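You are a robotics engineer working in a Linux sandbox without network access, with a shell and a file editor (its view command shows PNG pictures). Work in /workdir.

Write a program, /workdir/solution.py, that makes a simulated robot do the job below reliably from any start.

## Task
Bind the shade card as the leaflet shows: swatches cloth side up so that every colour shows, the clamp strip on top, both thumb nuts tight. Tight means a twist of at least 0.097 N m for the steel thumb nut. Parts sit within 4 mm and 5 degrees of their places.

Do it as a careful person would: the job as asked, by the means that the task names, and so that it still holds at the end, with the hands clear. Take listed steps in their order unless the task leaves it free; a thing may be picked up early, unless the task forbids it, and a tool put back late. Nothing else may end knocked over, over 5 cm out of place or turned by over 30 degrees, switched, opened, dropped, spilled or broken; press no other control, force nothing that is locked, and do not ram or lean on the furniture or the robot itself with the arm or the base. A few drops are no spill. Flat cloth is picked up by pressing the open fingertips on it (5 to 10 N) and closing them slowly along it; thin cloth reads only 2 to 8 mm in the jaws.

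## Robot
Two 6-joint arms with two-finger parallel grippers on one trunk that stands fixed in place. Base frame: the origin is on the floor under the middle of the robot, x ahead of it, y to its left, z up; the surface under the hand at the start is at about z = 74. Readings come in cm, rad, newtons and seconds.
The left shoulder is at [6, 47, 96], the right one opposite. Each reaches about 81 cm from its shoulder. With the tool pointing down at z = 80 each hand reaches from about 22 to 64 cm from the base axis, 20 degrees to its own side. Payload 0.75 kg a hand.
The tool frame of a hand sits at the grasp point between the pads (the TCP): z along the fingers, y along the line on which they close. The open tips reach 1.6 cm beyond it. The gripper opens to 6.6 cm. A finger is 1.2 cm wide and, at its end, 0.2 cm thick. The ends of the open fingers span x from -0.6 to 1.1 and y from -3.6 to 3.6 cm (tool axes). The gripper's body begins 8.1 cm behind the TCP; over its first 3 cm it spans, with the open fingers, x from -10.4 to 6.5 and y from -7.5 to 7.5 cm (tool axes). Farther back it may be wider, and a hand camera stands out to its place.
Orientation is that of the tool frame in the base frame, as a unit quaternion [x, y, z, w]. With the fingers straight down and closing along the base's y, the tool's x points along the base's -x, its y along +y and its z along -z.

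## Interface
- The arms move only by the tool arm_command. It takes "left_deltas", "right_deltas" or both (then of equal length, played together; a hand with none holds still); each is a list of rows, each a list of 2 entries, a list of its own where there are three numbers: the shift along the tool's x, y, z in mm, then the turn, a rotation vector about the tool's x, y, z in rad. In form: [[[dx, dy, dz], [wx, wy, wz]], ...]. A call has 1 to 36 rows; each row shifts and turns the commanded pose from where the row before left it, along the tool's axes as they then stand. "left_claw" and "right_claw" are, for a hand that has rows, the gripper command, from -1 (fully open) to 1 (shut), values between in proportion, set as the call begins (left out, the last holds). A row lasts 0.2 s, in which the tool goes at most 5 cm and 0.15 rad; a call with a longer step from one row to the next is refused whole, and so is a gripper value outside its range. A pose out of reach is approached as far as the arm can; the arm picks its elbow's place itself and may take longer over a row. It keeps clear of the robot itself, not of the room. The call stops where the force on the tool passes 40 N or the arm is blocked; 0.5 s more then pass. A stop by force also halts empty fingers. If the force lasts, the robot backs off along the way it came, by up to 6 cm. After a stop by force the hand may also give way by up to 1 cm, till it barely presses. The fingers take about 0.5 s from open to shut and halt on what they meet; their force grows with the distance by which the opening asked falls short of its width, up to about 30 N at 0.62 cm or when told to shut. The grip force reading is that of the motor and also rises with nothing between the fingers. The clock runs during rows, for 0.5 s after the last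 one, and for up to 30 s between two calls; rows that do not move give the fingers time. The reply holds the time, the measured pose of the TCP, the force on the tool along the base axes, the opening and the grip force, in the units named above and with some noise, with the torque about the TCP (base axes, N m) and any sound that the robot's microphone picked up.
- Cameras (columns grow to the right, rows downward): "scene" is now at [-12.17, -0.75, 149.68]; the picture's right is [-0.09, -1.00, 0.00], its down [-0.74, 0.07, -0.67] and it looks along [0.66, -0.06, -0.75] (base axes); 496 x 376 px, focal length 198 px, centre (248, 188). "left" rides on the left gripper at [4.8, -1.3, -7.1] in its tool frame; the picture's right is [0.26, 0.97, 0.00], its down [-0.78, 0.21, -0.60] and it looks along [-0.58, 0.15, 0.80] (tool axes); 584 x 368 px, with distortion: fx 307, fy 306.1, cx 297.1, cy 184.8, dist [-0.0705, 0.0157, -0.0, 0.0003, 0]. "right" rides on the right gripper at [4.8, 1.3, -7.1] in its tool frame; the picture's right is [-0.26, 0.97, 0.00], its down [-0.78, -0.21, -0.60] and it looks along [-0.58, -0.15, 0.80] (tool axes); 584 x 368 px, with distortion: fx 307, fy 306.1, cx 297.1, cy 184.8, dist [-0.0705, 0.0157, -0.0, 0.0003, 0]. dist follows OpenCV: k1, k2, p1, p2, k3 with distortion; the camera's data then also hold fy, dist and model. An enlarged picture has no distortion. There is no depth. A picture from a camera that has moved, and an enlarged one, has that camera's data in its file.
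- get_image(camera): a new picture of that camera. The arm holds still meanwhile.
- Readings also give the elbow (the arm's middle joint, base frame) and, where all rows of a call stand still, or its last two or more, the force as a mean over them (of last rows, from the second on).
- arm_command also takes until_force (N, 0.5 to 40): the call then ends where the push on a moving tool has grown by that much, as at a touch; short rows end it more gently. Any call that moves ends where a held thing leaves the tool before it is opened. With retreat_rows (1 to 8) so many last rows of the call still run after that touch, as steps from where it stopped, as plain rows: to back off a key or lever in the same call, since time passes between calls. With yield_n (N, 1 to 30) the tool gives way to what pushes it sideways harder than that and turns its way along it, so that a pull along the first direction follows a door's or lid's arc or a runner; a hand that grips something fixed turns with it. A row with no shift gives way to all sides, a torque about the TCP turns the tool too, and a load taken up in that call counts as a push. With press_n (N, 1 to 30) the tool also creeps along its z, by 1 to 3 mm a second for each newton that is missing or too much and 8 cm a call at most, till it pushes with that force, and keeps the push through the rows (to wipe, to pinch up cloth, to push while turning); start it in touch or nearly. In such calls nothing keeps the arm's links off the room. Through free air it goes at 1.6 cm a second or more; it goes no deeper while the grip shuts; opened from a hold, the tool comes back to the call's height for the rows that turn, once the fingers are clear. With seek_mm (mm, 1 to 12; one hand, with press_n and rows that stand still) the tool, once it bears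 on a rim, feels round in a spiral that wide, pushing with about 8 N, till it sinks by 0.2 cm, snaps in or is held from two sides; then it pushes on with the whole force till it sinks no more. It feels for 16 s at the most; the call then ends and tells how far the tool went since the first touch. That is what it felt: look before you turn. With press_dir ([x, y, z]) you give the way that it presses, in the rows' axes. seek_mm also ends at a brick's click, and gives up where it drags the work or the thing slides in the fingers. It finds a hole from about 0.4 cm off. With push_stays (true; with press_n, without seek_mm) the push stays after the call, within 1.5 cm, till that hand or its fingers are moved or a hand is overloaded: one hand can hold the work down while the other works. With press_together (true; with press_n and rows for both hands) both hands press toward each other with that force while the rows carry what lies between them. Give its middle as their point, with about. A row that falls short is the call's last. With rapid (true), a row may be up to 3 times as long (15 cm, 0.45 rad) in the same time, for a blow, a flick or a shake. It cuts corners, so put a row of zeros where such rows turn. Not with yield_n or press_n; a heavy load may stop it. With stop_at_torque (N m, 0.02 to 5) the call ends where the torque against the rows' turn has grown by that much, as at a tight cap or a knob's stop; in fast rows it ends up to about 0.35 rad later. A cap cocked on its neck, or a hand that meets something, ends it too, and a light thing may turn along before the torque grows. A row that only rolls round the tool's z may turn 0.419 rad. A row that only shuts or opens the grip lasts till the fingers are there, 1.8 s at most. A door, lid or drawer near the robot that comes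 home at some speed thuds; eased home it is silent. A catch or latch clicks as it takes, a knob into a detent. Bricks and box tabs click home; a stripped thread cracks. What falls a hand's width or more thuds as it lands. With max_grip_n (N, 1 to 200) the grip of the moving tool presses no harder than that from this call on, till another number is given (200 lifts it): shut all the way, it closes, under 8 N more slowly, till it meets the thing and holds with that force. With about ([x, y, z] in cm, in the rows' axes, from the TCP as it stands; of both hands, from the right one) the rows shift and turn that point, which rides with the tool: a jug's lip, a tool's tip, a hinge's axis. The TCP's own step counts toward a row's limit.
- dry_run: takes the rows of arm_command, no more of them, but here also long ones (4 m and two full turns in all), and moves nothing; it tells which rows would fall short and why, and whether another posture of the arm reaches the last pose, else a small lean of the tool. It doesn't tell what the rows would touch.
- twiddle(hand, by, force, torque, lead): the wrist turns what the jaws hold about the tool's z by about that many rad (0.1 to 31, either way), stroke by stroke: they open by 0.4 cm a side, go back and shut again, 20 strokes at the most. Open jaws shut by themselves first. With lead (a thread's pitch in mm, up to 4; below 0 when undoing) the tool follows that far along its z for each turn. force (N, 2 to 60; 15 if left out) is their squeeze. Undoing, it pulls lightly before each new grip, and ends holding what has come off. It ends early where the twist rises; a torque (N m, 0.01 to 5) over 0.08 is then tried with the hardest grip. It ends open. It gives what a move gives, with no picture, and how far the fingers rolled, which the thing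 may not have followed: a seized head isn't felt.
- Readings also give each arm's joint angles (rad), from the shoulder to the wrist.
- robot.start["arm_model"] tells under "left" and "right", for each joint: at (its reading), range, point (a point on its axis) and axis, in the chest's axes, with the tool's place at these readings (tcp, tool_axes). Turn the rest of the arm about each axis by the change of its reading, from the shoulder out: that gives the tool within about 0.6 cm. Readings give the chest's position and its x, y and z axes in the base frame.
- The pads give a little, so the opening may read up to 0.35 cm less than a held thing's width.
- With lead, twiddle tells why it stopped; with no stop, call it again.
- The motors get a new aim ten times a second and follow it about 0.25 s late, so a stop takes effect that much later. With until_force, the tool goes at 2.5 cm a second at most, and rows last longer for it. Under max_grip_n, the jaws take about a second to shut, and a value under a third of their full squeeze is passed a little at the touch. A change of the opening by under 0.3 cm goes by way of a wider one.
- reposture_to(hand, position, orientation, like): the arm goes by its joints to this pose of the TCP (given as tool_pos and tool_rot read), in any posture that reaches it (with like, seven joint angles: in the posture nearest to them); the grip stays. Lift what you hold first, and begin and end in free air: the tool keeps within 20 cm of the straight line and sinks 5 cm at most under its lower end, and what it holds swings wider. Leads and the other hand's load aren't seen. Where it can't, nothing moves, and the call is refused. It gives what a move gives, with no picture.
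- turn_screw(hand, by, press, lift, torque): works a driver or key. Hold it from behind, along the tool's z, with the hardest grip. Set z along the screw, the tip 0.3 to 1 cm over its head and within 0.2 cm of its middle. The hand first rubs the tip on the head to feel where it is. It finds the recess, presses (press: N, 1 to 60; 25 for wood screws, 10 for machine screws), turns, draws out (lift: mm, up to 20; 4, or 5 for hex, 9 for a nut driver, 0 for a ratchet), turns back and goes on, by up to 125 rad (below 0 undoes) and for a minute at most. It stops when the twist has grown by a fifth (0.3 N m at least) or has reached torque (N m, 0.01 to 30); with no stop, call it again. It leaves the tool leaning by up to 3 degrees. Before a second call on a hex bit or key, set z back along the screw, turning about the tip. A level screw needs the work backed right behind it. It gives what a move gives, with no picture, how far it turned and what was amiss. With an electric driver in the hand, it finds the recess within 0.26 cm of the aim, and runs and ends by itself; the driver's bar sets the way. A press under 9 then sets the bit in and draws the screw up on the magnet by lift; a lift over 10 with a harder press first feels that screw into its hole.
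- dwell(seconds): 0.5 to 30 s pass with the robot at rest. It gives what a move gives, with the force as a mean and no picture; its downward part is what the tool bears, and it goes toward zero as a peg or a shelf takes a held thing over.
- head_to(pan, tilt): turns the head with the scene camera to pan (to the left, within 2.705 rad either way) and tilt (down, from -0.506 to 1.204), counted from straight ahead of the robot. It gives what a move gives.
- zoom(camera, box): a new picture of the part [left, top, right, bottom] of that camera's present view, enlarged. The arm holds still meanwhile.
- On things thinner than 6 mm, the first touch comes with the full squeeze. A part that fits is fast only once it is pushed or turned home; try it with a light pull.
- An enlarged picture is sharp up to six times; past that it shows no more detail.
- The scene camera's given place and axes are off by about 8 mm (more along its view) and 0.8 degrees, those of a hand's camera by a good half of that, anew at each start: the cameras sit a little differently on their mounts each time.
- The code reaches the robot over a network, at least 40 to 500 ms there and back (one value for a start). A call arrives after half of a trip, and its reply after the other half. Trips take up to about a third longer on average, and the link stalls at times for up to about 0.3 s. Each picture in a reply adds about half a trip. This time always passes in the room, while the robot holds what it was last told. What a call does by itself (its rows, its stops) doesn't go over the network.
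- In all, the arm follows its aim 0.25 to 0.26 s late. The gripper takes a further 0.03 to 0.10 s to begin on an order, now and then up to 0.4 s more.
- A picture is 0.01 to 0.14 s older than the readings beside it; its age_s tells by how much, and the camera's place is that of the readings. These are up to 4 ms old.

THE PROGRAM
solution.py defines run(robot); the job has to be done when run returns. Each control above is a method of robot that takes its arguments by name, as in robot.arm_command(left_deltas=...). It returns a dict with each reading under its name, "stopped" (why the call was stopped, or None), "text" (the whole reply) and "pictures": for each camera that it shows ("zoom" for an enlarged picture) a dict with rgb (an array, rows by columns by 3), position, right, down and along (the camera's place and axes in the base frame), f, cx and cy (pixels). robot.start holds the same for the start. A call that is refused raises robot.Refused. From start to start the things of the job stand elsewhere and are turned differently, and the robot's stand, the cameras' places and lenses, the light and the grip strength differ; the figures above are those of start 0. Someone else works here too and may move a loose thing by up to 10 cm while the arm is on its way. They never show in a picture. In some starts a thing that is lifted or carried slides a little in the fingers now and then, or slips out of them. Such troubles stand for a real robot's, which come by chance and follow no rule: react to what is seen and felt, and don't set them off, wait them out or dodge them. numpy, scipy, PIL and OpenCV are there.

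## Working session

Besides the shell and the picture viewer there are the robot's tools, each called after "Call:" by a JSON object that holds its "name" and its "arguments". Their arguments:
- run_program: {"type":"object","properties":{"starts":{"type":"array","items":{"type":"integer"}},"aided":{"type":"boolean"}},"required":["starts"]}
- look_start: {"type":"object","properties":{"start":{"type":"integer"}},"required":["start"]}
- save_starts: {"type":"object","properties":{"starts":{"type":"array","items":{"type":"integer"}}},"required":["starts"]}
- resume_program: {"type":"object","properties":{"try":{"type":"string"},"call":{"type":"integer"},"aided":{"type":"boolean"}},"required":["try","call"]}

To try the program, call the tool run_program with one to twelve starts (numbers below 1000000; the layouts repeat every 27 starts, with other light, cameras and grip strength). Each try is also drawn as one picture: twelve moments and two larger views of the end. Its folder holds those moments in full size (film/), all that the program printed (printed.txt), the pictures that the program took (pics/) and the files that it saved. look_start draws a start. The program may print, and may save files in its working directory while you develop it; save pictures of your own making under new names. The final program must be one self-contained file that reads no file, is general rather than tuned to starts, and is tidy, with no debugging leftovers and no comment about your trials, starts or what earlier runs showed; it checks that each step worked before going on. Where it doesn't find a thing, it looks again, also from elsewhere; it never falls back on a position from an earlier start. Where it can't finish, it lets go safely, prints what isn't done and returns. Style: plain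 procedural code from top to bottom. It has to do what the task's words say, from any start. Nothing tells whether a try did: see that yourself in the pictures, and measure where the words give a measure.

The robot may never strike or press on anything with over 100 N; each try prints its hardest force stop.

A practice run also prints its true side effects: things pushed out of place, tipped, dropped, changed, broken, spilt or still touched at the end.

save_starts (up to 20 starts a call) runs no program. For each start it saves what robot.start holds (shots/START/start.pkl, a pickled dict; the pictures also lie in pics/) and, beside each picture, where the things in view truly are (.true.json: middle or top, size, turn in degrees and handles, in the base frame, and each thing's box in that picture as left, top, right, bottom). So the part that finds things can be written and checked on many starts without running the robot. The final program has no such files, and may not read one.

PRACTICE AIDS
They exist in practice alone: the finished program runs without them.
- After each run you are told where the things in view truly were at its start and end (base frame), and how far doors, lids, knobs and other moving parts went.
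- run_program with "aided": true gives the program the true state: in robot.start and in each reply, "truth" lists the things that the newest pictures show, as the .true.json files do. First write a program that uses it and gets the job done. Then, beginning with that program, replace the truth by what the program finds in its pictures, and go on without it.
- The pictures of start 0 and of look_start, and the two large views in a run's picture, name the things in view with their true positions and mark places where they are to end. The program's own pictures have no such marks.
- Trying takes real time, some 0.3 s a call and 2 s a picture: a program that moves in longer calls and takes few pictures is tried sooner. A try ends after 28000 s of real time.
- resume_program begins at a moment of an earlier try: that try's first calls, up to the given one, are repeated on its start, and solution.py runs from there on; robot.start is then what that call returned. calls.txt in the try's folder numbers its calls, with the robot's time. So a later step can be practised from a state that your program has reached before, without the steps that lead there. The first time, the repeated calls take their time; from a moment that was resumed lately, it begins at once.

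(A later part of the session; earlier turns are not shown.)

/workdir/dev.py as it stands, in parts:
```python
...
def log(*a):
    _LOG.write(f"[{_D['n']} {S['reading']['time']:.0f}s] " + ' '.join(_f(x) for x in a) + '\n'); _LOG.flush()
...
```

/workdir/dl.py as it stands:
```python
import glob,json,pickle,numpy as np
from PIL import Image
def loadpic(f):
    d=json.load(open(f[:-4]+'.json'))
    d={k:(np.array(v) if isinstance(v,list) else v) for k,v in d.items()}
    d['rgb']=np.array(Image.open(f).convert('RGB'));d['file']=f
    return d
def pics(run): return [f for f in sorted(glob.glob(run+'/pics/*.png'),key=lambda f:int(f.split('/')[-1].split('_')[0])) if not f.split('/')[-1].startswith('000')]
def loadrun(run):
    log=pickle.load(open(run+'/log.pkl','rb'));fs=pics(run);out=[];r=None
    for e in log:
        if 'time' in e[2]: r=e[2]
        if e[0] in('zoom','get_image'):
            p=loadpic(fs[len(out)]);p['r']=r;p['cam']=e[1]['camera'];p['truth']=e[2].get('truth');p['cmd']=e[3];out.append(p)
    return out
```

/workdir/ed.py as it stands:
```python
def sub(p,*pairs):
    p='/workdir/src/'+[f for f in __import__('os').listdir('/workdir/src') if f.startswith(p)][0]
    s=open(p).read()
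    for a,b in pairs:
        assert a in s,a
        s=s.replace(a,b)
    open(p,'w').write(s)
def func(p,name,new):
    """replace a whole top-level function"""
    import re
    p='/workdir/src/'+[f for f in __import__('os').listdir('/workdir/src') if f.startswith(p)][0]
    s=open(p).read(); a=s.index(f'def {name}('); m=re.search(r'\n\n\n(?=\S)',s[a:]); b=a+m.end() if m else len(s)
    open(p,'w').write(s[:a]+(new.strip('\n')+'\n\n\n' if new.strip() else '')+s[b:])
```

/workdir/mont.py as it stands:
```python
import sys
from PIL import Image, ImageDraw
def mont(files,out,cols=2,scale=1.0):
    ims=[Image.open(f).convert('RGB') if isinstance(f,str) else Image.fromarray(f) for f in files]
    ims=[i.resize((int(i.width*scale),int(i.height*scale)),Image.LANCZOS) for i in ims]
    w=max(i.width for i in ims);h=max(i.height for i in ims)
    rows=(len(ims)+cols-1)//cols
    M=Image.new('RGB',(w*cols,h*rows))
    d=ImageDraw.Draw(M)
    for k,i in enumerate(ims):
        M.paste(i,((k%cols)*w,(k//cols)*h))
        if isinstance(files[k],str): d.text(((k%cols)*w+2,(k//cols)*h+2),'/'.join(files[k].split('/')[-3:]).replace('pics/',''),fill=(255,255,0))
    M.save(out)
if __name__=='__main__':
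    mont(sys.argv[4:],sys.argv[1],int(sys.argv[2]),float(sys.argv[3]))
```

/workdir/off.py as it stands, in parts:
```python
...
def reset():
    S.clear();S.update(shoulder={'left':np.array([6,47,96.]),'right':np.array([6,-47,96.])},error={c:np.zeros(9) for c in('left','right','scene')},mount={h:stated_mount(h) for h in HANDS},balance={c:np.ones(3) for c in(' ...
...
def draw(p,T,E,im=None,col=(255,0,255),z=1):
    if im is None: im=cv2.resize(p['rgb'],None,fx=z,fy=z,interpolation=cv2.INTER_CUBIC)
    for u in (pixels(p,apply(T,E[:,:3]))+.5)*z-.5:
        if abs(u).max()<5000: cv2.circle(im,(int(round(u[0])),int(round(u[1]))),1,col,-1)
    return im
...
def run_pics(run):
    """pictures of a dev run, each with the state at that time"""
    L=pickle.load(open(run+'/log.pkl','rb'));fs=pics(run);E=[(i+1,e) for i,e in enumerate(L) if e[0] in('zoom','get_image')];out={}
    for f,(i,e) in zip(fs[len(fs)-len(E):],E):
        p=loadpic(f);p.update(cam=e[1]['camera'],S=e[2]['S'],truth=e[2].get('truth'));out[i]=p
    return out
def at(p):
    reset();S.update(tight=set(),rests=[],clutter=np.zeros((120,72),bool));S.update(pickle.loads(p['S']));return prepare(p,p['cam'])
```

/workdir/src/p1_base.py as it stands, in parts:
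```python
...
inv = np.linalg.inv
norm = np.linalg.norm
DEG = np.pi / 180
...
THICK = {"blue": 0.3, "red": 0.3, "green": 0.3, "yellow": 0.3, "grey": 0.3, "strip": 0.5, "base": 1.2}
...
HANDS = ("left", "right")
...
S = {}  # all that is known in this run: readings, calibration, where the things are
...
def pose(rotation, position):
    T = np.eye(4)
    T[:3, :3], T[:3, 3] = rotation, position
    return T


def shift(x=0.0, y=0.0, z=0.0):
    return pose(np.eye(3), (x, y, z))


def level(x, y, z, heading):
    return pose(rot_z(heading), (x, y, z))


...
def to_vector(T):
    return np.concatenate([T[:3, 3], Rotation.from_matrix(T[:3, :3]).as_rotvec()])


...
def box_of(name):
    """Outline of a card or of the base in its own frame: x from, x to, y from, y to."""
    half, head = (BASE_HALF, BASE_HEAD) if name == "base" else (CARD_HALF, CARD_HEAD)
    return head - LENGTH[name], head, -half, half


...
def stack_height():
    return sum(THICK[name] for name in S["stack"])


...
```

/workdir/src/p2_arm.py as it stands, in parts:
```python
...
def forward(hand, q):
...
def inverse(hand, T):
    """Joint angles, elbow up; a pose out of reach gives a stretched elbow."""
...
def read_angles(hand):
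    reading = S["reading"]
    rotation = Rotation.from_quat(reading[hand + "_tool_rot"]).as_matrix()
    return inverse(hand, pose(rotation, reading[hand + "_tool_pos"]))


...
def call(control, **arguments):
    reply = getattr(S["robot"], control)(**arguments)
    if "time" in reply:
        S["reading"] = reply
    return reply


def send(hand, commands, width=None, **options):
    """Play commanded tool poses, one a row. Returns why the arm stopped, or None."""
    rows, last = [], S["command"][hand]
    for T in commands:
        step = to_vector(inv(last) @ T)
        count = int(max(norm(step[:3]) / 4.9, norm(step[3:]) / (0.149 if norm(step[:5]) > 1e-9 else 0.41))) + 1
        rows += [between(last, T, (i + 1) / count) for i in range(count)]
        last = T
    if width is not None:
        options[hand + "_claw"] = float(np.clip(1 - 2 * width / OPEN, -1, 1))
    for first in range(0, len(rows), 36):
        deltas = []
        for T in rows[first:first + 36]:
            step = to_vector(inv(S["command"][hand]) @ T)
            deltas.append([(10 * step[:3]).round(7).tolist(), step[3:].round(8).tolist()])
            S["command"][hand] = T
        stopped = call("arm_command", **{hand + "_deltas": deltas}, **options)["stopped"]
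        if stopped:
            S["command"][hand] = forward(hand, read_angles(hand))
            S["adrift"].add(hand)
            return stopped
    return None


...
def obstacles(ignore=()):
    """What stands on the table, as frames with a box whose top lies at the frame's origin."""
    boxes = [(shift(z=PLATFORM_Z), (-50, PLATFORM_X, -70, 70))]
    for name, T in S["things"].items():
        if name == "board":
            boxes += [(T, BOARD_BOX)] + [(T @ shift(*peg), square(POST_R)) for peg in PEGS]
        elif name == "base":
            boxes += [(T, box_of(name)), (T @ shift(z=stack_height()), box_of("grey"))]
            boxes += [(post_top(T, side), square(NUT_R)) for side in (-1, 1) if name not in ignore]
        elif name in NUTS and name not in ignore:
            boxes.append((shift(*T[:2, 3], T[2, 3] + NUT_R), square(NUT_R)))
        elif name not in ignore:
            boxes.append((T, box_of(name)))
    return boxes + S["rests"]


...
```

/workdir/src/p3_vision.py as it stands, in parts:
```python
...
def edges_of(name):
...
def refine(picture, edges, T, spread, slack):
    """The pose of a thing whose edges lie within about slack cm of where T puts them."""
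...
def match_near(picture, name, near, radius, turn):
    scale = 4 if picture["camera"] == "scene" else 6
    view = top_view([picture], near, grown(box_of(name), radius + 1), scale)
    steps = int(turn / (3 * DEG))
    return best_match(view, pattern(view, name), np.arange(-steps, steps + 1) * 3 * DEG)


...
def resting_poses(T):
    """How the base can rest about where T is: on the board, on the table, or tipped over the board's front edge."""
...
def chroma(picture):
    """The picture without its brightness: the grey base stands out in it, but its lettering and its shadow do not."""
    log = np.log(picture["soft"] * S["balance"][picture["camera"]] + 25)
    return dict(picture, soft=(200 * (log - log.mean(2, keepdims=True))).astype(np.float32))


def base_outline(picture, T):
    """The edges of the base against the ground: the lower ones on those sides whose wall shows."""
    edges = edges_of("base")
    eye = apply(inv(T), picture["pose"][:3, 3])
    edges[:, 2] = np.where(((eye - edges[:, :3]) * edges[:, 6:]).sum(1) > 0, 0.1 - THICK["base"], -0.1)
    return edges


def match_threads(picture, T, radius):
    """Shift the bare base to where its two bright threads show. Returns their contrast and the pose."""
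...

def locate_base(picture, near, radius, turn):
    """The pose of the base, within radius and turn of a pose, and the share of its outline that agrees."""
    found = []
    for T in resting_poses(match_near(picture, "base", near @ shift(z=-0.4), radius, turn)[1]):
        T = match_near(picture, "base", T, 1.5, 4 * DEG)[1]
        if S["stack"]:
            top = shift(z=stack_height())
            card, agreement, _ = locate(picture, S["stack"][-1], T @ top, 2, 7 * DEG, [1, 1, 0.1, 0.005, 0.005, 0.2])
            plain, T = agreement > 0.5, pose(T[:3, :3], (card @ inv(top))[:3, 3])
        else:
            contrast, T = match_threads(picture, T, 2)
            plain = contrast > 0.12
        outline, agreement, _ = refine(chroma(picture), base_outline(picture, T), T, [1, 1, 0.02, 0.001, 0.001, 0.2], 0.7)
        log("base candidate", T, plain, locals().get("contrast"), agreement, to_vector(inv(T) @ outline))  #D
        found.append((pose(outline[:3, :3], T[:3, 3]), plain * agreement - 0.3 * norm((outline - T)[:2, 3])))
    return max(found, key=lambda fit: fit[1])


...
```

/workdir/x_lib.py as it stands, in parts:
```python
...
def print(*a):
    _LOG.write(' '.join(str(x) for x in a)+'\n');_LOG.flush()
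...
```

```bash
cd /workdir && awk -F'[][ ]' '$2>=697' runs/025_start20/log.txt | grep -v "down\|candidate\|TQ\| base \[" | cut -c1-150 | tail -75; python - <<'E'
import pickle
C=pickle.load(open('/workdir/runs/025_start20/log.pkl','rb'))
last=None
for i,c in enumerate(C):
    t=[(t['centre'],t['tilt']) for t in c[2].get('truth') or [] if 'nut' in t['name']]
    if i>690 and len(t)==2 and t!=last: print(i+1,t); last=t
E
```

```text
[1175 3137s] nut standing 0.07 0.08 [ 16.33 -25.08  74.77] h0.0 t0.0
[1175 3137s] nut lying 0.08 [ 16.33 -28.61  74.75] 0.00
[1175 3137s] spot 0.13 [ 32.93 -26.28  75.  ]
[1177 3145s] spot 0.30 [64.73  5.67 76.2 ]
[1180 3159s] nut standing 0.02 0.08 [65.24  4.12 76.23] h-0.0 t0.0
[1180 3159s] nut lying 0.05 [63.38  5.77 75.95] 4.00
[1180 3159s] spot 0.08 [31.26  2.19 75.  ]
[1180 3159s] spot 0.07 [73.63 18.06 75.  ]
[1180 3159s] spot 0.06 [31.08  5.5  75.  ]
[1180 3159s] spot 0.05 [30.91  8.29 75.  ]
[1183 3172s] spot 0.23 [19.32  4.22 75.  ]
[1186 3183s] nut standing 0.03 0.17 [17.91  6.26 75.44] h0.0 t0.0
[1186 3183s] nut lying 0.04 [17.68  2.04 74.75] 0.00
[1186 3183s] spot 0.09 [ 19.32 -13.02  75.  ]
[1186 3183s] spot 0.09 [31.51 -0.31 75.  ]
[1186 3183s] spot 0.09 [ 23.85 -25.74  75.  ]
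[1186 3183s] spot 0.08 [29.07 -3.44 75.  ]
[1189 3195s] spot 0.43 [23.9  13.58 75.  ]
[1192 3206s] nut standing 0.11 0.16 [23.11 12.16 74.69] h-0.0 t0.0
[1192 3206s] nut lying 0.28 [26.92 12.23 74.75] 94.00
[1192 3206s] spot 0.40 [30.   34.14 75.  ]
[1194 3211s] nut standing 0.02 0.11 [30.1  36.51 74.87] h-0.0 t0.0
[1194 3211s] nut lying 0.04 [31.56 35.37 74.75] 4.00
[1194 3211s] spot 0.35 [24.25  9.4  75.  ]
[1196 3216s] nut standing 0.26 0.91 [25.36 10.11 78.2 ] h-0.0 t0.0
[1196 3216s] nut lying 0.29 [24.48  9.51 74.75] 102.00
[1196 3216s] spot 0.33 [24.25  5.57 75.  ]
[1198 3220s] nut standing 0.16 0.14 [24.65  3.9  74.08] h0.0 t0.0
[1198 3220s] nut lying 0.21 [24.9   4.05 74.75] 7.00
[1198 3220s] spot 0.25 [ 18.85 -24.39  75.  ]
[1201 3232s] nut standing 0.06 0.09 [ 16.34 -22.38  74.8 ] h-0.0 t0.0
[1201 3232s] nut lying 0.09 [ 16.33 -25.99  74.75] 3.00
[1204 3244s] spot 0.08 [31.37 -6.26 75.  ]
[1206 3248s] spot 0.64 [21.34  9.33 75.  ]
[1208 3253s] nut standing 0.10 0.16 [23.41  9.14 73.8 ] h-0.0 t0.0
[1208 3253s] nut lying 0.27 [23.49 10.86 74.75] 0.00
[1208 3253s] spot 0.46 [23.62  6.71 75.  ]
[1210 3257s] nut standing 0.16 0.23 [25.63  7.68 74.1 ] h-0.0 t0.0
[1210 3257s] nut lying 0.18 [24.85  4.86 74.75] 0.00
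[1210 3257s] spot 0.41 [23.62  3.57 75.  ]
[1212 3260s] nut standing 0.19 0.23 [24.84  4.29 74.52] h0.0 t0.0
[1212 3260s] nut lying 0.19 [24.93  4.34 74.75] 8.00
[1212 3260s] spot 0.41 [23.44 11.96 75.  ]
[1212 3260s] spot 0.30 [ 32.7  -24.74  75.  ]
[1215 3270s] nut standing 0.03 0.22 [ 32.87 -27.07  73.68] h-0.0 t0.0
[1215 3270s] nut lying 0.05 [ 31.73 -27.18  74.75] 90.00
[1218 3280s] spot 0.42 [23.88  6.58 75.  ]
[1218 3280s] spot 0.41 [24.23 12.17 75.  ]
[1220 3283s] nut standing 0.14 0.14 [23.55 10.46 74.61] h0.0 t0.0
[1220 3283s] nut lying 0.30 [27.13 12.23 74.75] 94.00
[1220 3283s] spot 0.39 [24.4  3.6 75. ]
[1220 3283s] spot 0.38 [23.53  9.37 75.  ]
[1220 3283s] spot 0.23 [ 18.63 -24.53  75.  ]
[1222 3290s] spot 0.13 [59.09 49.2  75.  ]
[1222 3290s] spot 0.09 [73.76 13.75 75.  ]
[1222 3290s] spot 0.07 [73.76 -7.03 75.  ]
[1222 3290s] spot 0.07 [76.73 13.05 75.  ]
[1222 3290s] spot 0.06 [76.73  7.99 75.  ]
[1224 3294s] spot 0.74 [21.99  6.06 75.  ]
[1226 3300s] nut standing 0.11 0.17 [23.58  5.37 74.56] h0.0 t0.0
[1226 3300s] nut lying 0.23 [23.55  7.38 74.75] 0.00
[1226 3300s] spot 0.41 [25.13 12.18 75.  ]
[1226 3300s] spot 0.30 [30.9  13.05 75.  ]
[1228 3305s] nut standing 0.14 0.20 [30.91 12.53 74.18] h0.0 t0.0
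[1228 3305s] nut lying 0.27 [29.42 12.28 74.75] 94.00
[1228 3305s] spot 0.20 [30.37 16.37 75.  ]
[1228 3305s] spot 0.18 [20.76 16.19 75.  ]
[1230 3310s] spot 0.08 [24.55 -8.5  75.  ]
[1230 3310s] spot 0.08 [28.05  2.33 75.  ]
[1230 3310s] spot 0.08 [31.54 -2.03 75.  ]
[1230 3310s] spot 0.08 [28.22  6.   75.  ]
[1230 3310s] spot 0.08 [31.19  8.79 75.  ]
[1230 3310s] Traceback (most recent call last):
RuntimeError: the second nut is not in sight
[1231 3313s] real 5907.95 cpu 33.62
692 [([29.5, 11.7, 78.0], 0), ([33.4, 8.7, 79.5], 180)]
693 [([29.5, 11.7, 78.0], 0), ([33.5, 11.2, 79.1], 180)]
694 [([29.5, 11.7, 78.0], 0), ([33.6, 11.1, 79.0], 180)]
696 [([29.5, 11.7, 78.0], 0), ([33.6, 11.1, 79.1], 180)]
697 [([29.5, 11.7, 78.0], 0), ([33.5, 11.1, 79.1], 180)]
698 [([29.5, 11.7, 78.0], 0), ([33.7, 11.0, 79.0], 177)]
699 [([29.5, 11.7, 78.0], 0), ([33.7, 11.3, 79.2], 177)]
700 [([29.5, 11.7, 78.0], 0), ([33.4, 11.4, 79.1], 177)]
701 [([29.5, 11.7, 78.0], 0), ([33.6, 11.2, 78.4], 177)]
702 [([29.5, 11.7, 78.0], 0), ([33.5, 11.3, 78.0], 180)]
706 [([29.5, 11.7, 78.0], 0), ([33.6, 11.2, 78.0], 179)]
707 [([29.5, 11.7, 78.0], 0), ([33.5, 11.1, 78.0], 180)]
713 [([29.5, 11.7, 78.0], 0), ([33.5, 11.2, 78.0], 179)]
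714 [([29.5, 11.7, 78.0], 0), ([33.5, 11.3, 78.0], 180)]
720 [([29.5, 11.7, 78.0], 0), ([33.5, 11.2, 78.0], 180)]
721 [([29.5, 11.7, 78.0], 0), ([33.4, 11.2, 78.0], 180)]
722 [([29.5, 11.7, 78.0], 0), ([33.5, 11.2, 78.0], 180)]
727 [([29.5, 11.7, 78.0], 0), ([33.6, 11.2, 78.0], 180)]
728 [([29.5, 11.7, 78.0], 0), ([33.5, 11.3, 78.0], 180)]
729 [([29.5, 11.7, 78.0], 0), ([33.6, 11.2, 78.0], 180)]
736 [([29.5, 11.7, 78.0], 0), ([33.5, 11.2, 78.0], 180)]
743 [([29.5, 11.7, 78.0], 0), ([33.6, 11.3, 78.0], 179)]
744 [([29.5, 11.7, 78.0], 0), ([33.6, 11.2, 78.0], 180)]
745 [([29.5, 11.7, 78.0], 0), ([33.5, 11.2, 78.0], 180)]
750 [([29.5, 11.7, 78.0], 0), ([33.6, 11.2, 78.0], 179)]
752 [([29.5, 11.7, 78.0], 0), ([33.6, 11.2, 78.0], 180)]
758 [([29.5, 11.7, 78.0], 0), ([33.5, 11.1, 78.0], 180)]
759 [([29.5, 11.7, 78.0], 0), ([33.4, 11.2, 78.0], 180)]
760 [([29.5, 11.7, 78.0], 0), ([33.5, 11.2, 78.0], 180)]
766 [([29.5, 11.7, 78.0], 0), ([33.6, 11.2, 78.0], 178)]
768 [([29.5, 11.7, 78.0], 0), ([33.5, 11.2, 78.0], 180)]
772 [([29.5, 11.7, 78.0], 0), ([33.6, 11.3, 78.0], 180)]
773 [([29.6, 11.7, 78.0], 0), ([33.5, 11.2, 78.0], 180)]
774 [([29.5, 11.7, 78.0], 0), ([33.5, 11.2, 78.0], 180)]
775 [([29.5, 11.7, 78.0], 0), ([33.4, 11.3, 78.0], 180)]
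779 [([29.5, 11.7, 78.0], 0), ([33.6, 11.2, 78.0], 180)]
780 [([29.5, 11.7, 78.0], 0), ([33.5, 11.2, 78.0], 180)]
786 [([29.5, 11.7, 78.0], 0), ([33.6, 11.3, 78.0], 180)]
787 [([29.5, 11.7, 78.0], 0), ([33.5, 11.2, 78.0], 179)]
788 [([29.5, 11.7, 78.0], 0), ([33.6, 11.3, 78.0], 179)]
789 [([29.5, 11.7, 78.0], 0), ([33.6, 11.2, 78.0], 180)]
793 [([29.6, 11.7, 78.0], 0), ([33.6, 11.2, 78.0], 180)]
794 [([29.6, 11.7, 78.0], 0), ([33.5, 11.2, 78.0], 180)]
802 [([29.6, 11.7, 78.0], 0), ([33.5, 11.2, 78.0], 178)]
804 [([29.6, 11.7, 78.0], 0), ([33.5, 11.2, 78.0], 180)]
808 [([29.6, 11.7, 78.0], 0), ([33.6, 11.3, 78.0], 180)]
809 [([29.6, 11.7, 78.0], 0), ([33.6, 11.2, 78.0], 179)]
810 [([29.6, 11.7, 78.0], 0), ([33.5, 11.2, 78.0], 179)]
811 [([29.6, 11.7, 78.0], 0), ([33.5, 11.2, 78.0], 180)]
817 [([29.6, 11.7, 78.0], 0), ([33.5, 11.2, 78.0], 179)]
819 [([29.2, 11.1, 78.0], 0), ([33.1, 10.6, 78.1], 173)]
821 [([29.2, 11.1, 78.0], 0), ([33.1, 10.6, 78.0], 180)]
822 [([29.1, 11.1, 78.0], 0), ([33.1, 10.7, 78.0], 180)]
848 [([29.2, 11.1, 78.0], 0), ([33.1, 10.7, 78.0], 180)]
849 [([29.2, 11.1, 78.0], 0), ([33.2, 10.7, 78.0], 180)]
851 [([29.2, 11.0, 78.0], 0), ([33.2, 10.6, 78.0], 180)]
853 [([29.1, 11.1, 78.0], 0), ([33.1, 10.7, 78.0], 180)]
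854 [([29.3, 11.1, 78.0], 0), ([33.2, 10.8, 78.0], 180)]
855 [([29.3, 11.1, 78.0], 0), ([33.3, 10.7, 78.0], 179)]
856 [([29.3, 11.1, 78.0], 0), ([33.3, 10.7, 78.0], 180)]
861 [([29.5, 11.2, 78.0], 0), ([33.6, 10.7, 78.0], 180)]
862 [([29.5, 11.2, 78.0], 0), ([33.4, 10.7, 78.0], 180)]
863 [([29.5, 11.2, 78.0], 0), ([33.5, 10.8, 78.0], 180)]
869 [([29.6, 11.2, 78.0], 0), ([33.6, 10.7, 78.0], 180)]
870 [([29.6, 11.2, 78.0], 0), ([33.5, 10.7, 78.0], 180)]
877 [([29.6, 11.2, 78.0], 0), ([33.6, 10.7, 78.0], 180)]
878 [([29.6, 11.2, 78.0], 0), ([33.5, 10.7, 78.0], 179)]
879 [([29.5, 11.3, 78.0], 0), ([33.4, 10.8, 78.0], 179)]
880 [([29.5, 11.3, 78.0], 0), ([33.4, 10.8, 78.0], 180)]
885 [([29.5, 11.3, 78.0], 0), ([33.6, 10.8, 78.0], 180)]
886 [([29.5, 11.3, 78.0], 0), ([33.5, 10.7, 78.0], 180)]
887 [([29.5, 11.3, 78.0], 0), ([33.5, 10.8, 78.0], 180)]
893 [([29.6, 11.3, 78.0], 0), ([33.5, 10.8, 78.1], 180)]
894 [([29.6, 11.3, 78.0], 0), ([33.5, 10.8, 78.0], 180)]
895 [([29.5, 11.3, 78.0], 0), ([33.4, 10.9, 78.0], 180)]
896 [([29.5, 11.3, 78.0], 0), ([33.4, 10.8, 78.0], 180)]
900 [([29.5, 11.3, 78.0], 0), ([33.6, 10.8, 78.0], 180)]
901 [([29.5, 11.3, 78.0], 0), ([33.4, 10.8, 78.0], 180)]
907 [([29.5, 11.3, 78.0], 0), ([33.5, 10.8, 78.0], 179)]
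908 [([29.5, 11.3, 78.0], 0), ([33.4, 10.8, 78.0], 180)]
909 [([29.5, 11.3, 78.0], 0), ([33.4, 10.8, 78.0], 179)]
910 [([29.5, 11.3, 78.0], 0), ([33.4, 10.8, 78.0], 180)]
915 [([29.6, 11.3, 78.0], 0), ([33.6, 10.8, 78.0], 180)]
916 [([29.6, 11.3, 78.0], 0), ([33.5, 10.8, 78.0], 180)]
917 [([29.6, 11.3, 78.0], 0), ([33.5, 10.9, 78.0], 180)]
918 [([29.5, 11.4, 78.0], 0), ([33.5, 10.9, 78.0], 180)]
923 [([29.5, 11.4, 78.0], 0), ([33.6, 10.9, 78.0], 180)]
924 [([29.5, 11.4, 78.0], 0), ([33.4, 10.9, 78.1], 179)]
925 [([29.5, 11.4, 78.0], 0), ([33.4, 10.9, 78.2], 179)]
926 [([29.5, 11.4, 78.0], 0), ([33.5, 10.9, 78.0], 180)]
931 [([29.6, 11.4, 78.0], 0), ([33.6, 10.9, 78.0], 180)]
932 [([29.6, 11.4, 78.0], 0), ([33.5, 10.9, 78.0], 179)]
933 [([29.6, 11.4, 78.0], 0), ([33.5, 10.9, 78.0], 180)]
938 [([29.6, 11.4, 78.0], 0), ([33.6, 10.9, 78.1], 179)]
939 [([29.6, 11.4, 78.0], 0), ([33.5, 10.8, 78.0], 180)]
946 [([29.6, 11.4, 78.0], 0), ([33.6, 10.9, 78.0], 180)]
947 [([29.6, 11.4, 78.0], 0), ([33.5, 10.8, 78.0], 179)]
948 [([29.6, 11.4, 78.0], 0), ([33.5, 10.9, 78.0], 179)]
949 [([29.6, 11.4, 78.0], 0), ([33.5, 10.9, 78.0], 180)]
953 [([29.6, 11.4, 78.0], 0), ([33.6, 10.9, 78.0], 180)]
954 [([29.6, 11.4, 78.0], 0), ([33.5, 10.8, 78.0], 179)]
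955 [([29.6, 11.4, 78.0], 0), ([33.5, 10.9, 78.0], 179)]
956 [([29.6, 11.4, 78.0], 0), ([33.5, 10.9, 78.0], 180)]
961 [([29.6, 11.4, 78.0], 0), ([33.6, 10.9, 78.1], 179)]
962 [([29.6, 11.4, 78.0], 0), ([33.5, 10.8, 78.3], 180)]
963 [([29.6, 11.4, 78.0], 0), ([33.5, 10.9, 78.3], 180)]
964 [([29.6, 11.4, 78.0], 0), ([33.5, 10.9, 78.0], 180)]
969 [([29.6, 11.4, 78.0], 0), ([33.6, 10.9, 78.0], 180)]
970 [([29.6, 11.4, 78.0], 0), ([33.5, 10.8, 78.0], 180)]
972 [([29.5, 11.1, 78.0], 0), ([33.4, 10.5, 78.1], 172)]
974 [([29.5, 11.1, 78.0], 0), ([33.4, 10.5, 78.0], 179)]
975 [([29.4, 11.1, 78.0], 0), ([33.4, 10.6, 78.0], 180)]
987 [([29.4, 11.1, 78.0], 0), ([33.5, 10.6, 78.0], 180)]
988 [([29.4, 11.1, 78.0], 0), ([33.4, 10.6, 78.0], 180)]
989 [([29.4, 11.1, 78.0], 0), ([33.4, 10.7, 78.0], 180)]
990 [([29.4, 11.1, 78.0], 0), ([33.4, 10.6, 78.0], 180)]
995 [([29.4, 11.1, 78.0], 0), ([33.4, 10.7, 78.0], 180)]
996 [([29.4, 11.1, 78.0], 0), ([33.4, 10.6, 78.0], 180)]
997 [([29.4, 11.1, 78.0], 0), ([33.4, 10.5, 78.0], 180)]
1002 [([29.4, 11.1, 78.0], 0), ([33.5, 10.6, 78.0], 179)]
1003 [([29.4, 11.1, 78.0], 0), ([33.4, 10.6, 78.0], 180)]
1012 [([29.4, 11.1, 78.0], 0), ([33.4, 10.7, 78.0], 180)]
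1013 [([29.4, 11.1, 78.0], 0), ([33.4, 10.6, 78.0], 180)]
1018 [([29.4, 11.1, 78.0], 0), ([33.4, 10.7, 78.0], 180)]
1019 [([29.4, 11.1, 78.0], 0), ([33.4, 10.6, 78.0], 180)]
1020 [([29.4, 11.1, 78.0], 0), ([33.4, 10.5, 78.0], 180)]
1026 [([29.4, 11.1, 78.0], 0), ([33.5, 10.6, 78.0], 179)]
1027 [([29.4, 11.1, 78.0], 0), ([33.4, 10.5, 78.0], 179)]
1029 [([29.4, 11.1, 78.0], 0), ([33.4, 10.5, 78.0], 180)]
1034 [([29.5, 11.1, 78.0], 0), ([33.5, 10.6, 78.0], 179)]
1035 [([29.4, 11.1, 78.0], 0), ([33.4, 10.6, 78.2], 179)]
1037 [([29.4, 11.1, 78.0], 0), ([33.4, 10.6, 78.0], 180)]
1042 [([29.4, 11.1, 78.0], 0), ([33.5, 10.6, 78.0], 180)]
1043 [([29.4, 11.1, 78.0], 0), ([33.4, 10.6, 78.0], 179)]
1044 [([29.4, 11.1, 78.0], 0), ([33.3, 10.6, 78.0], 180)]
1050 [([29.4, 11.1, 78.0], 0), ([33.4, 10.6, 78.0], 180)]
1051 [([29.4, 11.1, 78.0], 0), ([33.4, 10.6, 78.0], 178)]
1052 [([29.4, 11.1, 78.0], 0), ([33.4, 10.5, 78.0], 178)]
1053 [([29.4, 11.1, 78.0], 0), ([33.4, 10.5, 78.0], 180)]
1059 [([29.4, 11.1, 78.0], 0), ([33.4, 10.6, 78.0], 180)]
1060 [([29.4, 11.1, 78.0], 0), ([33.4, 10.7, 78.0], 180)]
1065 [([29.5, 11.1, 78.0], 0), ([33.6, 10.6, 78.0], 180)]
1066 [([29.5, 11.1, 78.0], 0), ([33.5, 10.6, 78.0], 180)]
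1072 [([29.6, 11.1, 78.0], 0), ([33.6, 10.6, 78.0], 180)]
1073 [([29.6, 11.1, 78.0], 0), ([33.5, 10.7, 78.0], 180)]
1074 [([29.6, 11.1, 78.0], 0), ([33.5, 10.6, 78.0], 180)]
1080 [([29.6, 11.1, 78.0], 0), ([33.6, 10.6, 78.0], 180)]
1082 [([29.6, 11.1, 78.0], 0), ([33.5, 10.5, 78.0], 180)]
1083 [([29.6, 11.1, 78.0], 0), ([33.5, 10.6, 78.0], 180)]
1087 [([29.6, 11.2, 78.0], 0), ([33.6, 10.6, 78.0], 177)]
1088 [([29.6, 11.2, 78.0], 0), ([33.5, 10.7, 78.1], 178)]
1089 [([29.5, 11.2, 78.0], 0), ([33.5, 10.7, 78.2], 178)]
1090 [([29.5, 11.2, 78.0], 0), ([33.4, 10.7, 78.0], 180)]
1094 [([29.5, 11.2, 78.0], 0), ([33.5, 10.7, 78.0], 180)]
1095 [([29.5, 11.2, 78.0], 0), ([33.4, 10.6, 78.0], 179)]
1097 [([29.5, 11.2, 78.0], 0), ([33.4, 10.6, 78.0], 180)]
1101 [([29.5, 11.2, 78.0], 0), ([33.5, 10.7, 78.0], 180)]
1102 [([29.5, 11.2, 78.0], 0), ([33.5, 10.6, 78.0], 180)]
1104 [([29.2, 10.7, 78.0], 0), ([33.1, 10.1, 78.1], 173)]
1106 [([29.2, 10.7, 78.0], 0), ([33.1, 10.1, 78.0], 179)]
1107 [([29.0, 10.6, 78.0], 0), ([33.0, 10.2, 78.0], 180)]
1151 [([25.4, 9.8, 78.0], 0), ([29.5, 10.0, 78.0], 180)]
```

```bash
cd /workdir && cat > q1.py <<'E'
import pickle,sys,glob,collections,re
for f in sorted(glob.glob('runs/02[0-5]*/log.pkl')):
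    C=pickle.load(open(f,'rb'))
    for i,(c,a,r,cmd) in enumerate(C):
        for l in r.get('text','').split('\n'):
            if 'out of reach' in l or 'passed its limit' in l:
                h='left' if 'left_deltas' in a else 'right'
                print(f[5:-8],i+1,l[l.find('row'):][:130],r[h+'_tool_pos'],r[h+'_joint angles'])
E
python q1.py;  awk -F'[][ ]' '$2>=1100 && $2<=1151' runs/025_start20/log.txt | grep -v "candidate\|TQ\|spot 0.[01]\|lying" | cut -c1-130 | head -30
```

```text
025_start20 826 row 3 (row 3: joint 6 at its end (1 is at the shoulder); short by 0.1 cm and 0.052 rad) [30.88, 9.4, 85.57] [1.042, 0.457, 0.0, 1.634, -0.148, 1.035, 3.058]
025_start20 831 row 1 (row 1: joint 6 at its end (1 is at the shoulder); short by 2.4 cm and 0.122 rad) [31.29, 9.84, 83.17] [1.028, 0.504, 0.0, 1.646, -0.147, 0.993, 3.061]
025_start20 833 row 1 (row 1: joint 6 at its end (1 is at the shoulder); short by 4.3 cm and 0.14 rad) [31.06, 9.82, 83.24] [1.03, 0.504, 0.0, 1.642, -0.14, 1.002, 3.06]
025_start20 836 row 1 (row 1: joint 6 at its end (1 is at the shoulder); short by 0.7 cm and 0.14 rad) [31.15, 9.7, 83.44] [1.03, 0.503, 0.0, 1.635, -0.14, 1.011, 3.065]
025_start20 853 row 1 (left hand): the force on the tool passed its limit at 49 N (the readings are from after the stop); the commanded pose is no [33.6, 9.47, 79.1] [0.925, 0.583, 0.0, 1.663, 0.038, 0.812, 2.841]
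025_start20 1111 row 3 (row 3: joint 6 at its end (1 is at the shoulder); short by 0.1 cm and 0.052 rad) [30.66, 8.99, 85.56] [1.051, 0.464, 0.0, 1.621, -0.148, 1.042, 3.056]
025_start20 1116 row 1 (row 1: joint 6 at its end (1 is at the shoulder); short by 2.7 cm and 0.122 rad) [31.07, 9.22, 83.28] [1.04, 0.511, 0.0, 1.628, -0.15, 1.0, 3.065]
025_start20 1118 row 1 (row 1: joint 6 at its end (1 is at the shoulder); short by 1.9 cm and 0.052 rad) [30.73, 9.19, 83.48] [1.04, 0.511, 0.0, 1.62, -0.129, 1.023, 3.061]
025_start20 1121 row 1 (row 1: joint 6 at its end (1 is at the shoulder); short by 0.6 cm and 0.14 rad) [30.79, 9.21, 83.54] [1.038, 0.51, 0.0, 1.618, -0.129, 1.025, 3.06]
025_start20 1134 row 8 (row 8: the arm would meet the robot's body; short by 1.2 cm and 0.017 rad) [26.64, 40.91, 81.74] [0.234, -0.134, 0.0, 2.698, 0.141, 0.421, -2.8]
025_start20 1144 row 25 (row 25: joint 2 at its end (1 is at the shoulder); short by 1.0 cm and 0.017 rad) [70.34, 17.29, 80.85] [0.415, 1.218, 0.0, 0.461, 0.082, 0.892, -2.649]
025_start20 1146 row 1 (row 1: joint 2 at its end (1 is at the shoulder); short by 3.0 cm and 0.052 rad) [70.77, 17.43, 81.8] [0.41, 1.216, 0.0, 0.438, 0.08, 0.899, -2.649]
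025_start20 1150 row 1 (row 1: joint 2 at its end (1 is at the shoulder); short by 2.1 cm and 0.017 rad) [70.2, 17.73, 78.82] [0.408, 1.218, 0.0, 0.527, 0.093, 0.827, -2.66]
025_start20 1154 row 2 (row 2: joint 2 at its end (1 is at the shoulder); short by 0.4 cm and 0.0 rad) [65.28, 20.8, 76.74] [0.398, 0.976, 0.0, 1.077, 0.112, 0.564, -2.674]
025_start20 1154 row 3 (left hand): the force on the tool passed its limit at 40 N (the readings are from after the stop); the commanded pose is no [65.28, 20.8, 76.74] [0.398, 0.976, 0.0, 1.077, 0.112, 0.564, -2.674]
025_start20 1172 row 24 (row 24: the arm would meet the robot's body; short by 0.6 cm and 0.0 rad) [20.39, -16.13, 84.09] [1.121, 0.133, 0.0, 2.22, 0.042, 0.644, -2.695]
025_start20 1185 row 27 (row 27: the arm would meet the robot's body; short by 0.8 cm and 0.0 rad) [20.78, 4.02, 83.27] [1.229, 0.354, 0.0, 1.953, 0.056, 0.464, -2.676]
025_start6 321 row 5 (right hand): the force on the tool passed its limit at 40 N (the readings are from after the stop); the commanded pose is n [60.08, -36.08, 76.26] [0.38, 1.077, 0.0, 0.89, -0.532, 1.361, 1.988]
[1103 2942s] stroke False False 5.70 32.70
[1109 2960s] see_base left 0.94
[1109 2960s] base [30.89 10.61 75.21] h83.4 t0.0 err [ 0.15  0.17  0.01 -0.    0.01  0.43]
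[1114 2974s] on post 1.00 [0.08 0.02 0.24] [(78.0, 93.0), (78.0, -114.0)]
[1123 2989s] see_base left -0.09
[1123 2989s] base [31.14 10.47 75.82] h83.5 t6.1 err [ 0.05 -0.1   0.62 -6.12 -0.57  0.42]
[1128 3001s] find_base 0.58 150.27 73.63
[1128 3001s] base [31.33 10.5  75.2 ] h82.5 t0.0 err [ 0.09 -0.28 -0.    0.    0.   -0.5 ]
[1130 3008s] see_base left 0.94
[1130 3008s] base [30.89 10.67 75.28] h83.4 t0.0 err [ 0.22  0.17  0.08 -0.    0.02  0.45]
[1133 3013s] spot 0.54 [20.78 40.66 75.  ]
[1135 3017s] nut standing 0.02 0.08 [18.2  40.72 74.67] h-0.0 t0.0
[1135 3017s] spot 0.48 [20.78 28.8  75.  ]
[1137 3023s] nut standing 0.02 0.09 [18.36 29.95 74.75] h0.0 t0.0
[1137 3023s] spot 0.46 [21.45  2.71 75.  ]
[1139 3028s] nut standing 0.02 0.11 [19.88  5.07 74.75] h-0.0 t0.0
[1139 3028s] spot 0.40 [ 40.09 -49.8   75.  ]
[1142 3039s] nut standing 0.05 0.20 [ 38.4  -47.31  74.54] h0.0 t0.0
[1142 3039s] spot 0.34 [73.63  5.59 75.  ]
[1145 3050s] nut standing 0.10 0.11 [72.83  4.37 74.77] h0.0 t0.1
[1149 3058s] spot 0.29 [ 73.75 -16.55  75.  ]
```

```bash
cd /workdir && cat > q2.py <<'E'
from off import *
reset()
run,h,a0,a1=sys.argv[1:5]
C=pickle.load(open(f'runs/{run}/log.pkl','rb'))
for n in range(int(a0),int(a1)):
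    c,a,r,cmd=C[n-1]
    if 'time' in r: print(n,c,len(a.get(h+'_deltas',[])),'cmd',inverse(h,cmd[h]),'q',np.delete(r[h+'_joint angles'],2),r[h+'_tool_pos'],r[h+'_grip_width'],(r['stopped'] or '')[11:60])
E
python q2.py 025_start20 left 818 834; python - <<'E'
import pickle
C=pickle.load(open('/workdir/runs/025_start20/log.pkl','rb'))
print([l for l in C[825][2]['text'].split('\n') if 'reach' in l], [k for k in C[825][2] if not k.startswith(('left_','right_'))])
E
```

```text
818 arm_command 5 cmd [ 0.9   0.56  1.66  0.03  0.88 -2.85] q [ 0.92  0.57  1.68  0.03  0.87 -2.85] [33.14, 11.11, 79.17] 1.29 
819 arm_command 25 cmd [0.9  0.57 1.66 0.03 0.88 2.7 ] q [ 0.98  0.57  1.68 -0.13  0.87 -3.05] [32.59, 10.58, 79.21] 1.29 
821 arm_command 3 cmd [0.9  0.57 1.66 0.03 0.88 2.7 ] q [ 1.    0.57  1.68 -0.13  0.87 -3.05] [32.08, 10.3, 79.19] 2.7 
822 arm_command 8 cmd [ 0.98  0.48  1.64 -0.12  0.96 -3.07] q [ 1.09  0.55  1.59 -0.24  1.05 -2.58] [30.48, 8.71, 82.79] 2.7 
823 arm_command 16 cmd [ 0.86  0.15  2.09  0.13  0.39 -2.78] q [ 1.13  0.18  2.08 -0.69  0.54 -1.56] [30.14, 11.2, 88.34] 6.6 
825 arm_command 36 cmd [ 0.94  0.44  1.66 -0.06  0.98  2.24] q [ 1.06  0.45  1.65 -0.2   1.03  2.76] [30.83, 9.53, 85.52] 2.7 
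826 arm_command 12 cmd [0.91 0.53 1.64 0.03 0.93 2.84] q [ 1.04  0.46  1.63 -0.15  1.03  3.06] [30.88, 9.4, 85.57] 2.7 
827 arm_command 3 cmd [0.91 0.53 1.64 0.03 0.93 2.84] q [ 1.04  0.46  1.63 -0.15  1.03  3.06] [30.91, 9.35, 85.6] 2.7 
828 arm_command 3 cmd [0.91 0.53 1.64 0.03 0.93 2.63] q [ 1.04  0.46  1.63 -0.14  1.04  2.86] [30.93, 9.36, 85.57] 2.7 
830 arm_command 12 cmd [0.91 0.57 1.65 0.03 0.88 2.84] q [ 1.03  0.5   1.65 -0.15  0.99  3.06] [31.33, 9.79, 83.15] 2.7 
831 arm_command 9 cmd [0.91 0.57 1.65 0.03 0.88 2.84] q [ 1.03  0.5   1.65 -0.15  0.99  3.06] [31.29, 9.84, 83.17] 2.7 
832 arm_command 5 cmd [0.91 0.57 1.65 0.03 0.88 2.84] q [ 1.03  0.5   1.64 -0.15  0.99  3.06] [31.25, 9.77, 83.2] 0.0 
833 arm_command 25 cmd [0.94 0.5  1.63 0.04 0.98 2.33] q [ 1.03  0.5   1.64 -0.14  1.    3.06] [31.06, 9.82, 83.24] 0.0 
['left hand out of reach, approached as far as the arm can: row 3 (row 3: joint 6 at its end (1 is at the shoulder); short by 0.1 cm and 0.052 rad)'] ['stopped', 'text', 'time', 'left hand out of reach, approached as far as the arm can', "left joints allow a turn about the tool's z of", 'chest position', 'chest axes', 'head pan, tilt', 'truth']
```

```bash
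cd /workdir && cat > q1.py <<'E'
from off import *
reset();V=[]
for run in ('025_start12','025_start2','021_start19','021_start10','021_start22'):
    C=pickle.load(open(f'runs/{run}/log.pkl','rb'))
    for c,a,r,cmd in C:
        for h in HANDS:
            if h+'_deltas' in a and not r['stopped']:
                v=to_vector(inv(cmd[h])@pose(Rotation.from_quat(r[h+'_tool_rot']).as_matrix(),r[h+'_tool_pos']));V.append((norm(v[:3]),norm(v[3:])))
print(np.percentile(V,[50,99,100],axis=0).round(3).tolist())
E
python q1.py
cat > e.py <<'E'
from ed import *
sub('p2',('''        stopped = call("arm_command", **{hand + "_deltas": deltas}, **options)["stopped"]
        if stopped:
            S["command"][hand] = forward(hand, read_angles(hand))
            S["adrift"].add(hand)
            return stopped
''','''        reply = call("arm_command", **{hand + "_deltas": deltas}, **options)
        reached = forward(hand, read_angles(hand))
        lag = to_vector(inv(reached) @ S["command"][hand])
        if reply["stopped"] or "out of reach" in reply["text"] or norm(lag[:3]) > 5 or norm(lag[3:]) > 0.15:
            S["command"][hand] = reached
            S["adrift"].add(hand)
            return reply["stopped"] or "the tool fell short"
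'''),
('''            boxes += [(T, box_of(name)), (T @ shift(z=stack_height()), box_of("grey"))]
''','''            tops = np.cumsum([0] + [THICK[card] for card in S["stack"]])
            boxes += [(T @ shift(z=top), box_of(part)) for part, top in zip([name] + S["stack"], tops)]
'''))
func('p3','locate_base','''def locate_base(picture, near, radius, turn):
    """The pose of the base, within radius and turn of a pose, and the share of its outline that agrees."""
    found, top = [], shift(z=stack_height())
    for T in resting_poses(match_near(picture, "base", near @ shift(z=-0.4), radius, turn)[1]):
        T = match_near(picture, "base", T, 1.5, 4 * DEG)[1]
        contrast, T = (0, T) if S["stack"] else match_threads(picture, T, 2)
        for slack in (1.0, 0.7) if S["stack"] else (0.7,):
            start = outline if slack < 1 and S["stack"] else T
            outline, agreement, _ = refine(chroma(picture), base_outline(picture, T), start, [1, 1, 0.02, 0.001, 0.001, 0.2], slack)
        plain = contrast > 0.12
        if S["stack"]:
            card, share, _ = refine(picture, edges_of(S["stack"][-1]), outline @ top, [1, 1, 0.1, 0.005, 0.005, 0.2], 0.5)
            plain, T = share > 0.5, card @ inv(top)
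        log("base candidate", T, plain, contrast, agreement, to_vector(inv(T) @ outline))  #D
        found.append((pose(outline[:3, :3], T[:3, 3]), plain * agreement - 0.3 * norm((outline - T)[:2, 3])))
    return max(found, key=lambda fit: fit[1])
''')
E
cp src/p3_vision.py p3_bak.py; python e.py
cat > t9.py <<'E'
from off import *
import os
if not os.path.exists('bases.pkl'):
    D=[]
    for d in sorted(glob.glob('runs/02[015]_start*')):
        P=run_pics(d)
        for l in open(d+'/log.txt'):
            if ' see_base ' in l:
                n=int(l[1:].split()[0])
                if pickle.loads(P[n]['S'])['stack']: D.append((d[5:],n,P[n],l.split()[-1]))
    pickle.dump(D,open('bases.pkl','wb'))
ims=[]
for run,n,p,old in pickle.load(open('bases.pkl','rb')):
    tr=p['truth'];p=at(p); near=S['things']['base']@level(1.5,-1,0,.1)
    T,a=locate_base(p,near,5,24*DEG)
    t=[t for t in tr if t['name'].endswith('base')][0]; G=level(*t['centre'][:2],75.2,(t['yaw']+90)*DEG)@shift(8.5)
    print(run,n,len(S['stack']),old,round(a,2),to_vector(inv(G)@T)*[1,1,1,57,57,57]); ims.append(draw(p,T,edges_of('base')))
mont(ims[::3][:9],'m.png',3,.8)
E
python t9.py
```

```text
[[1.343, 0.026], [2.542, 0.044], [3.133, 0.055]]
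021_start19 113 2 0.97 0.89 [-0.45  0.27  0.13 -0.01  0.04  0.1 ]
025_start2 388 6 0.93 0.93 [ 0.28  0.99 -0.03 -0.   -0.03  0.1 ]
025_start2 506 6 0.92 0.9 [ 0.29  0.98 -0.03 -0.01 -0.03  0.34]
025_start2 629 6 0.87 0.87 [ 0.2   0.99 -0.04 -0.01 -0.04  0.43]
025_start2 755 6 0.94 0.94 [ 0.24  1.01 -0.07 -0.01 -0.05  0.33]
025_start2 878 6 0.93 0.92 [ 0.22  1.   -0.06 -0.01 -0.05  0.49]
025_start2 1000 6 0.95 0.95 [ 0.24  1.01 -0.07 -0.01 -0.06  0.13]
025_start2 1120 6 0.88 0.89 [ 0.23  1.01 -0.03 -0.01 -0.04  0.63]
025_start2 1245 6 0.95 0.94 [ 0.2   1.08 -0.06 -0.01 -0.05  0.68]
025_start2 1365 6 0.92 0.92 [ 0.26  0.9  -0.06 -0.01 -0.05 -0.21]
025_start2 1492 6 0.91 0.9 [ 0.24  0.97 -0.04 -0.01 -0.06 -0.06]
025_start20 454 6 0.83 0.54 [ 0.24  0.12  0.1  -0.01  0.    0.09]
025_start20 603 6 -0.24 0.61 [ 0.18  0.11  0.05 -0.    0.01  0.57]
025_start20 610 6 0.89 0.9 [0.18 0.17 0.07 0.01 0.05 0.57]
025_start20 629 6 -0.03 0.58 [ 0.18  0.1   0.04 -0.    0.01  0.56]
025_start20 636 6 0.87 0.85 [0.16 0.18 0.05 0.01 0.05 0.63]
025_start20 665 6 0.59 0.56 [ 0.17  0.09  0.04 -0.    0.01  0.59]
025_start20 675 6 0.56 0.54 [ 0.16  0.11  0.06 -0.01  0.01  0.55]
025_start20 824 6 0.85 0.88 [ 0.14  0.1   0.   -0.    0.03 -0.09]
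025_start20 838 6 -0.09 0.61 [ 0.18  0.04  0.07 -0.01  0.01 -0.17]
025_start20 845 6 0.95 0.94 [ 0.2   0.1   0.09  0.01  0.06 -0.08]
025_start20 979 6 0.90 0.91 [0.14 0.14 0.04 0.01 0.06 0.2 ]
025_start20 1109 6 0.94 0.94 [ 0.15  0.17  0.02 -0.    0.03  0.42]
025_start20 1123 6 -0.09 0.61 [ 0.18  0.11  0.07 -0.01  0.01  0.4 ]
025_start20 1130 6 0.94 0.95 [0.22 0.16 0.12 0.01 0.06 0.47]
025_start6 104 1 0.93 0.87 [-0.07  0.53  0.26  0.01  0.06  0.08]
025_start6 173 3 0.88 0.89 [0.06 0.58 0.33 0.01 0.06 0.15]
```

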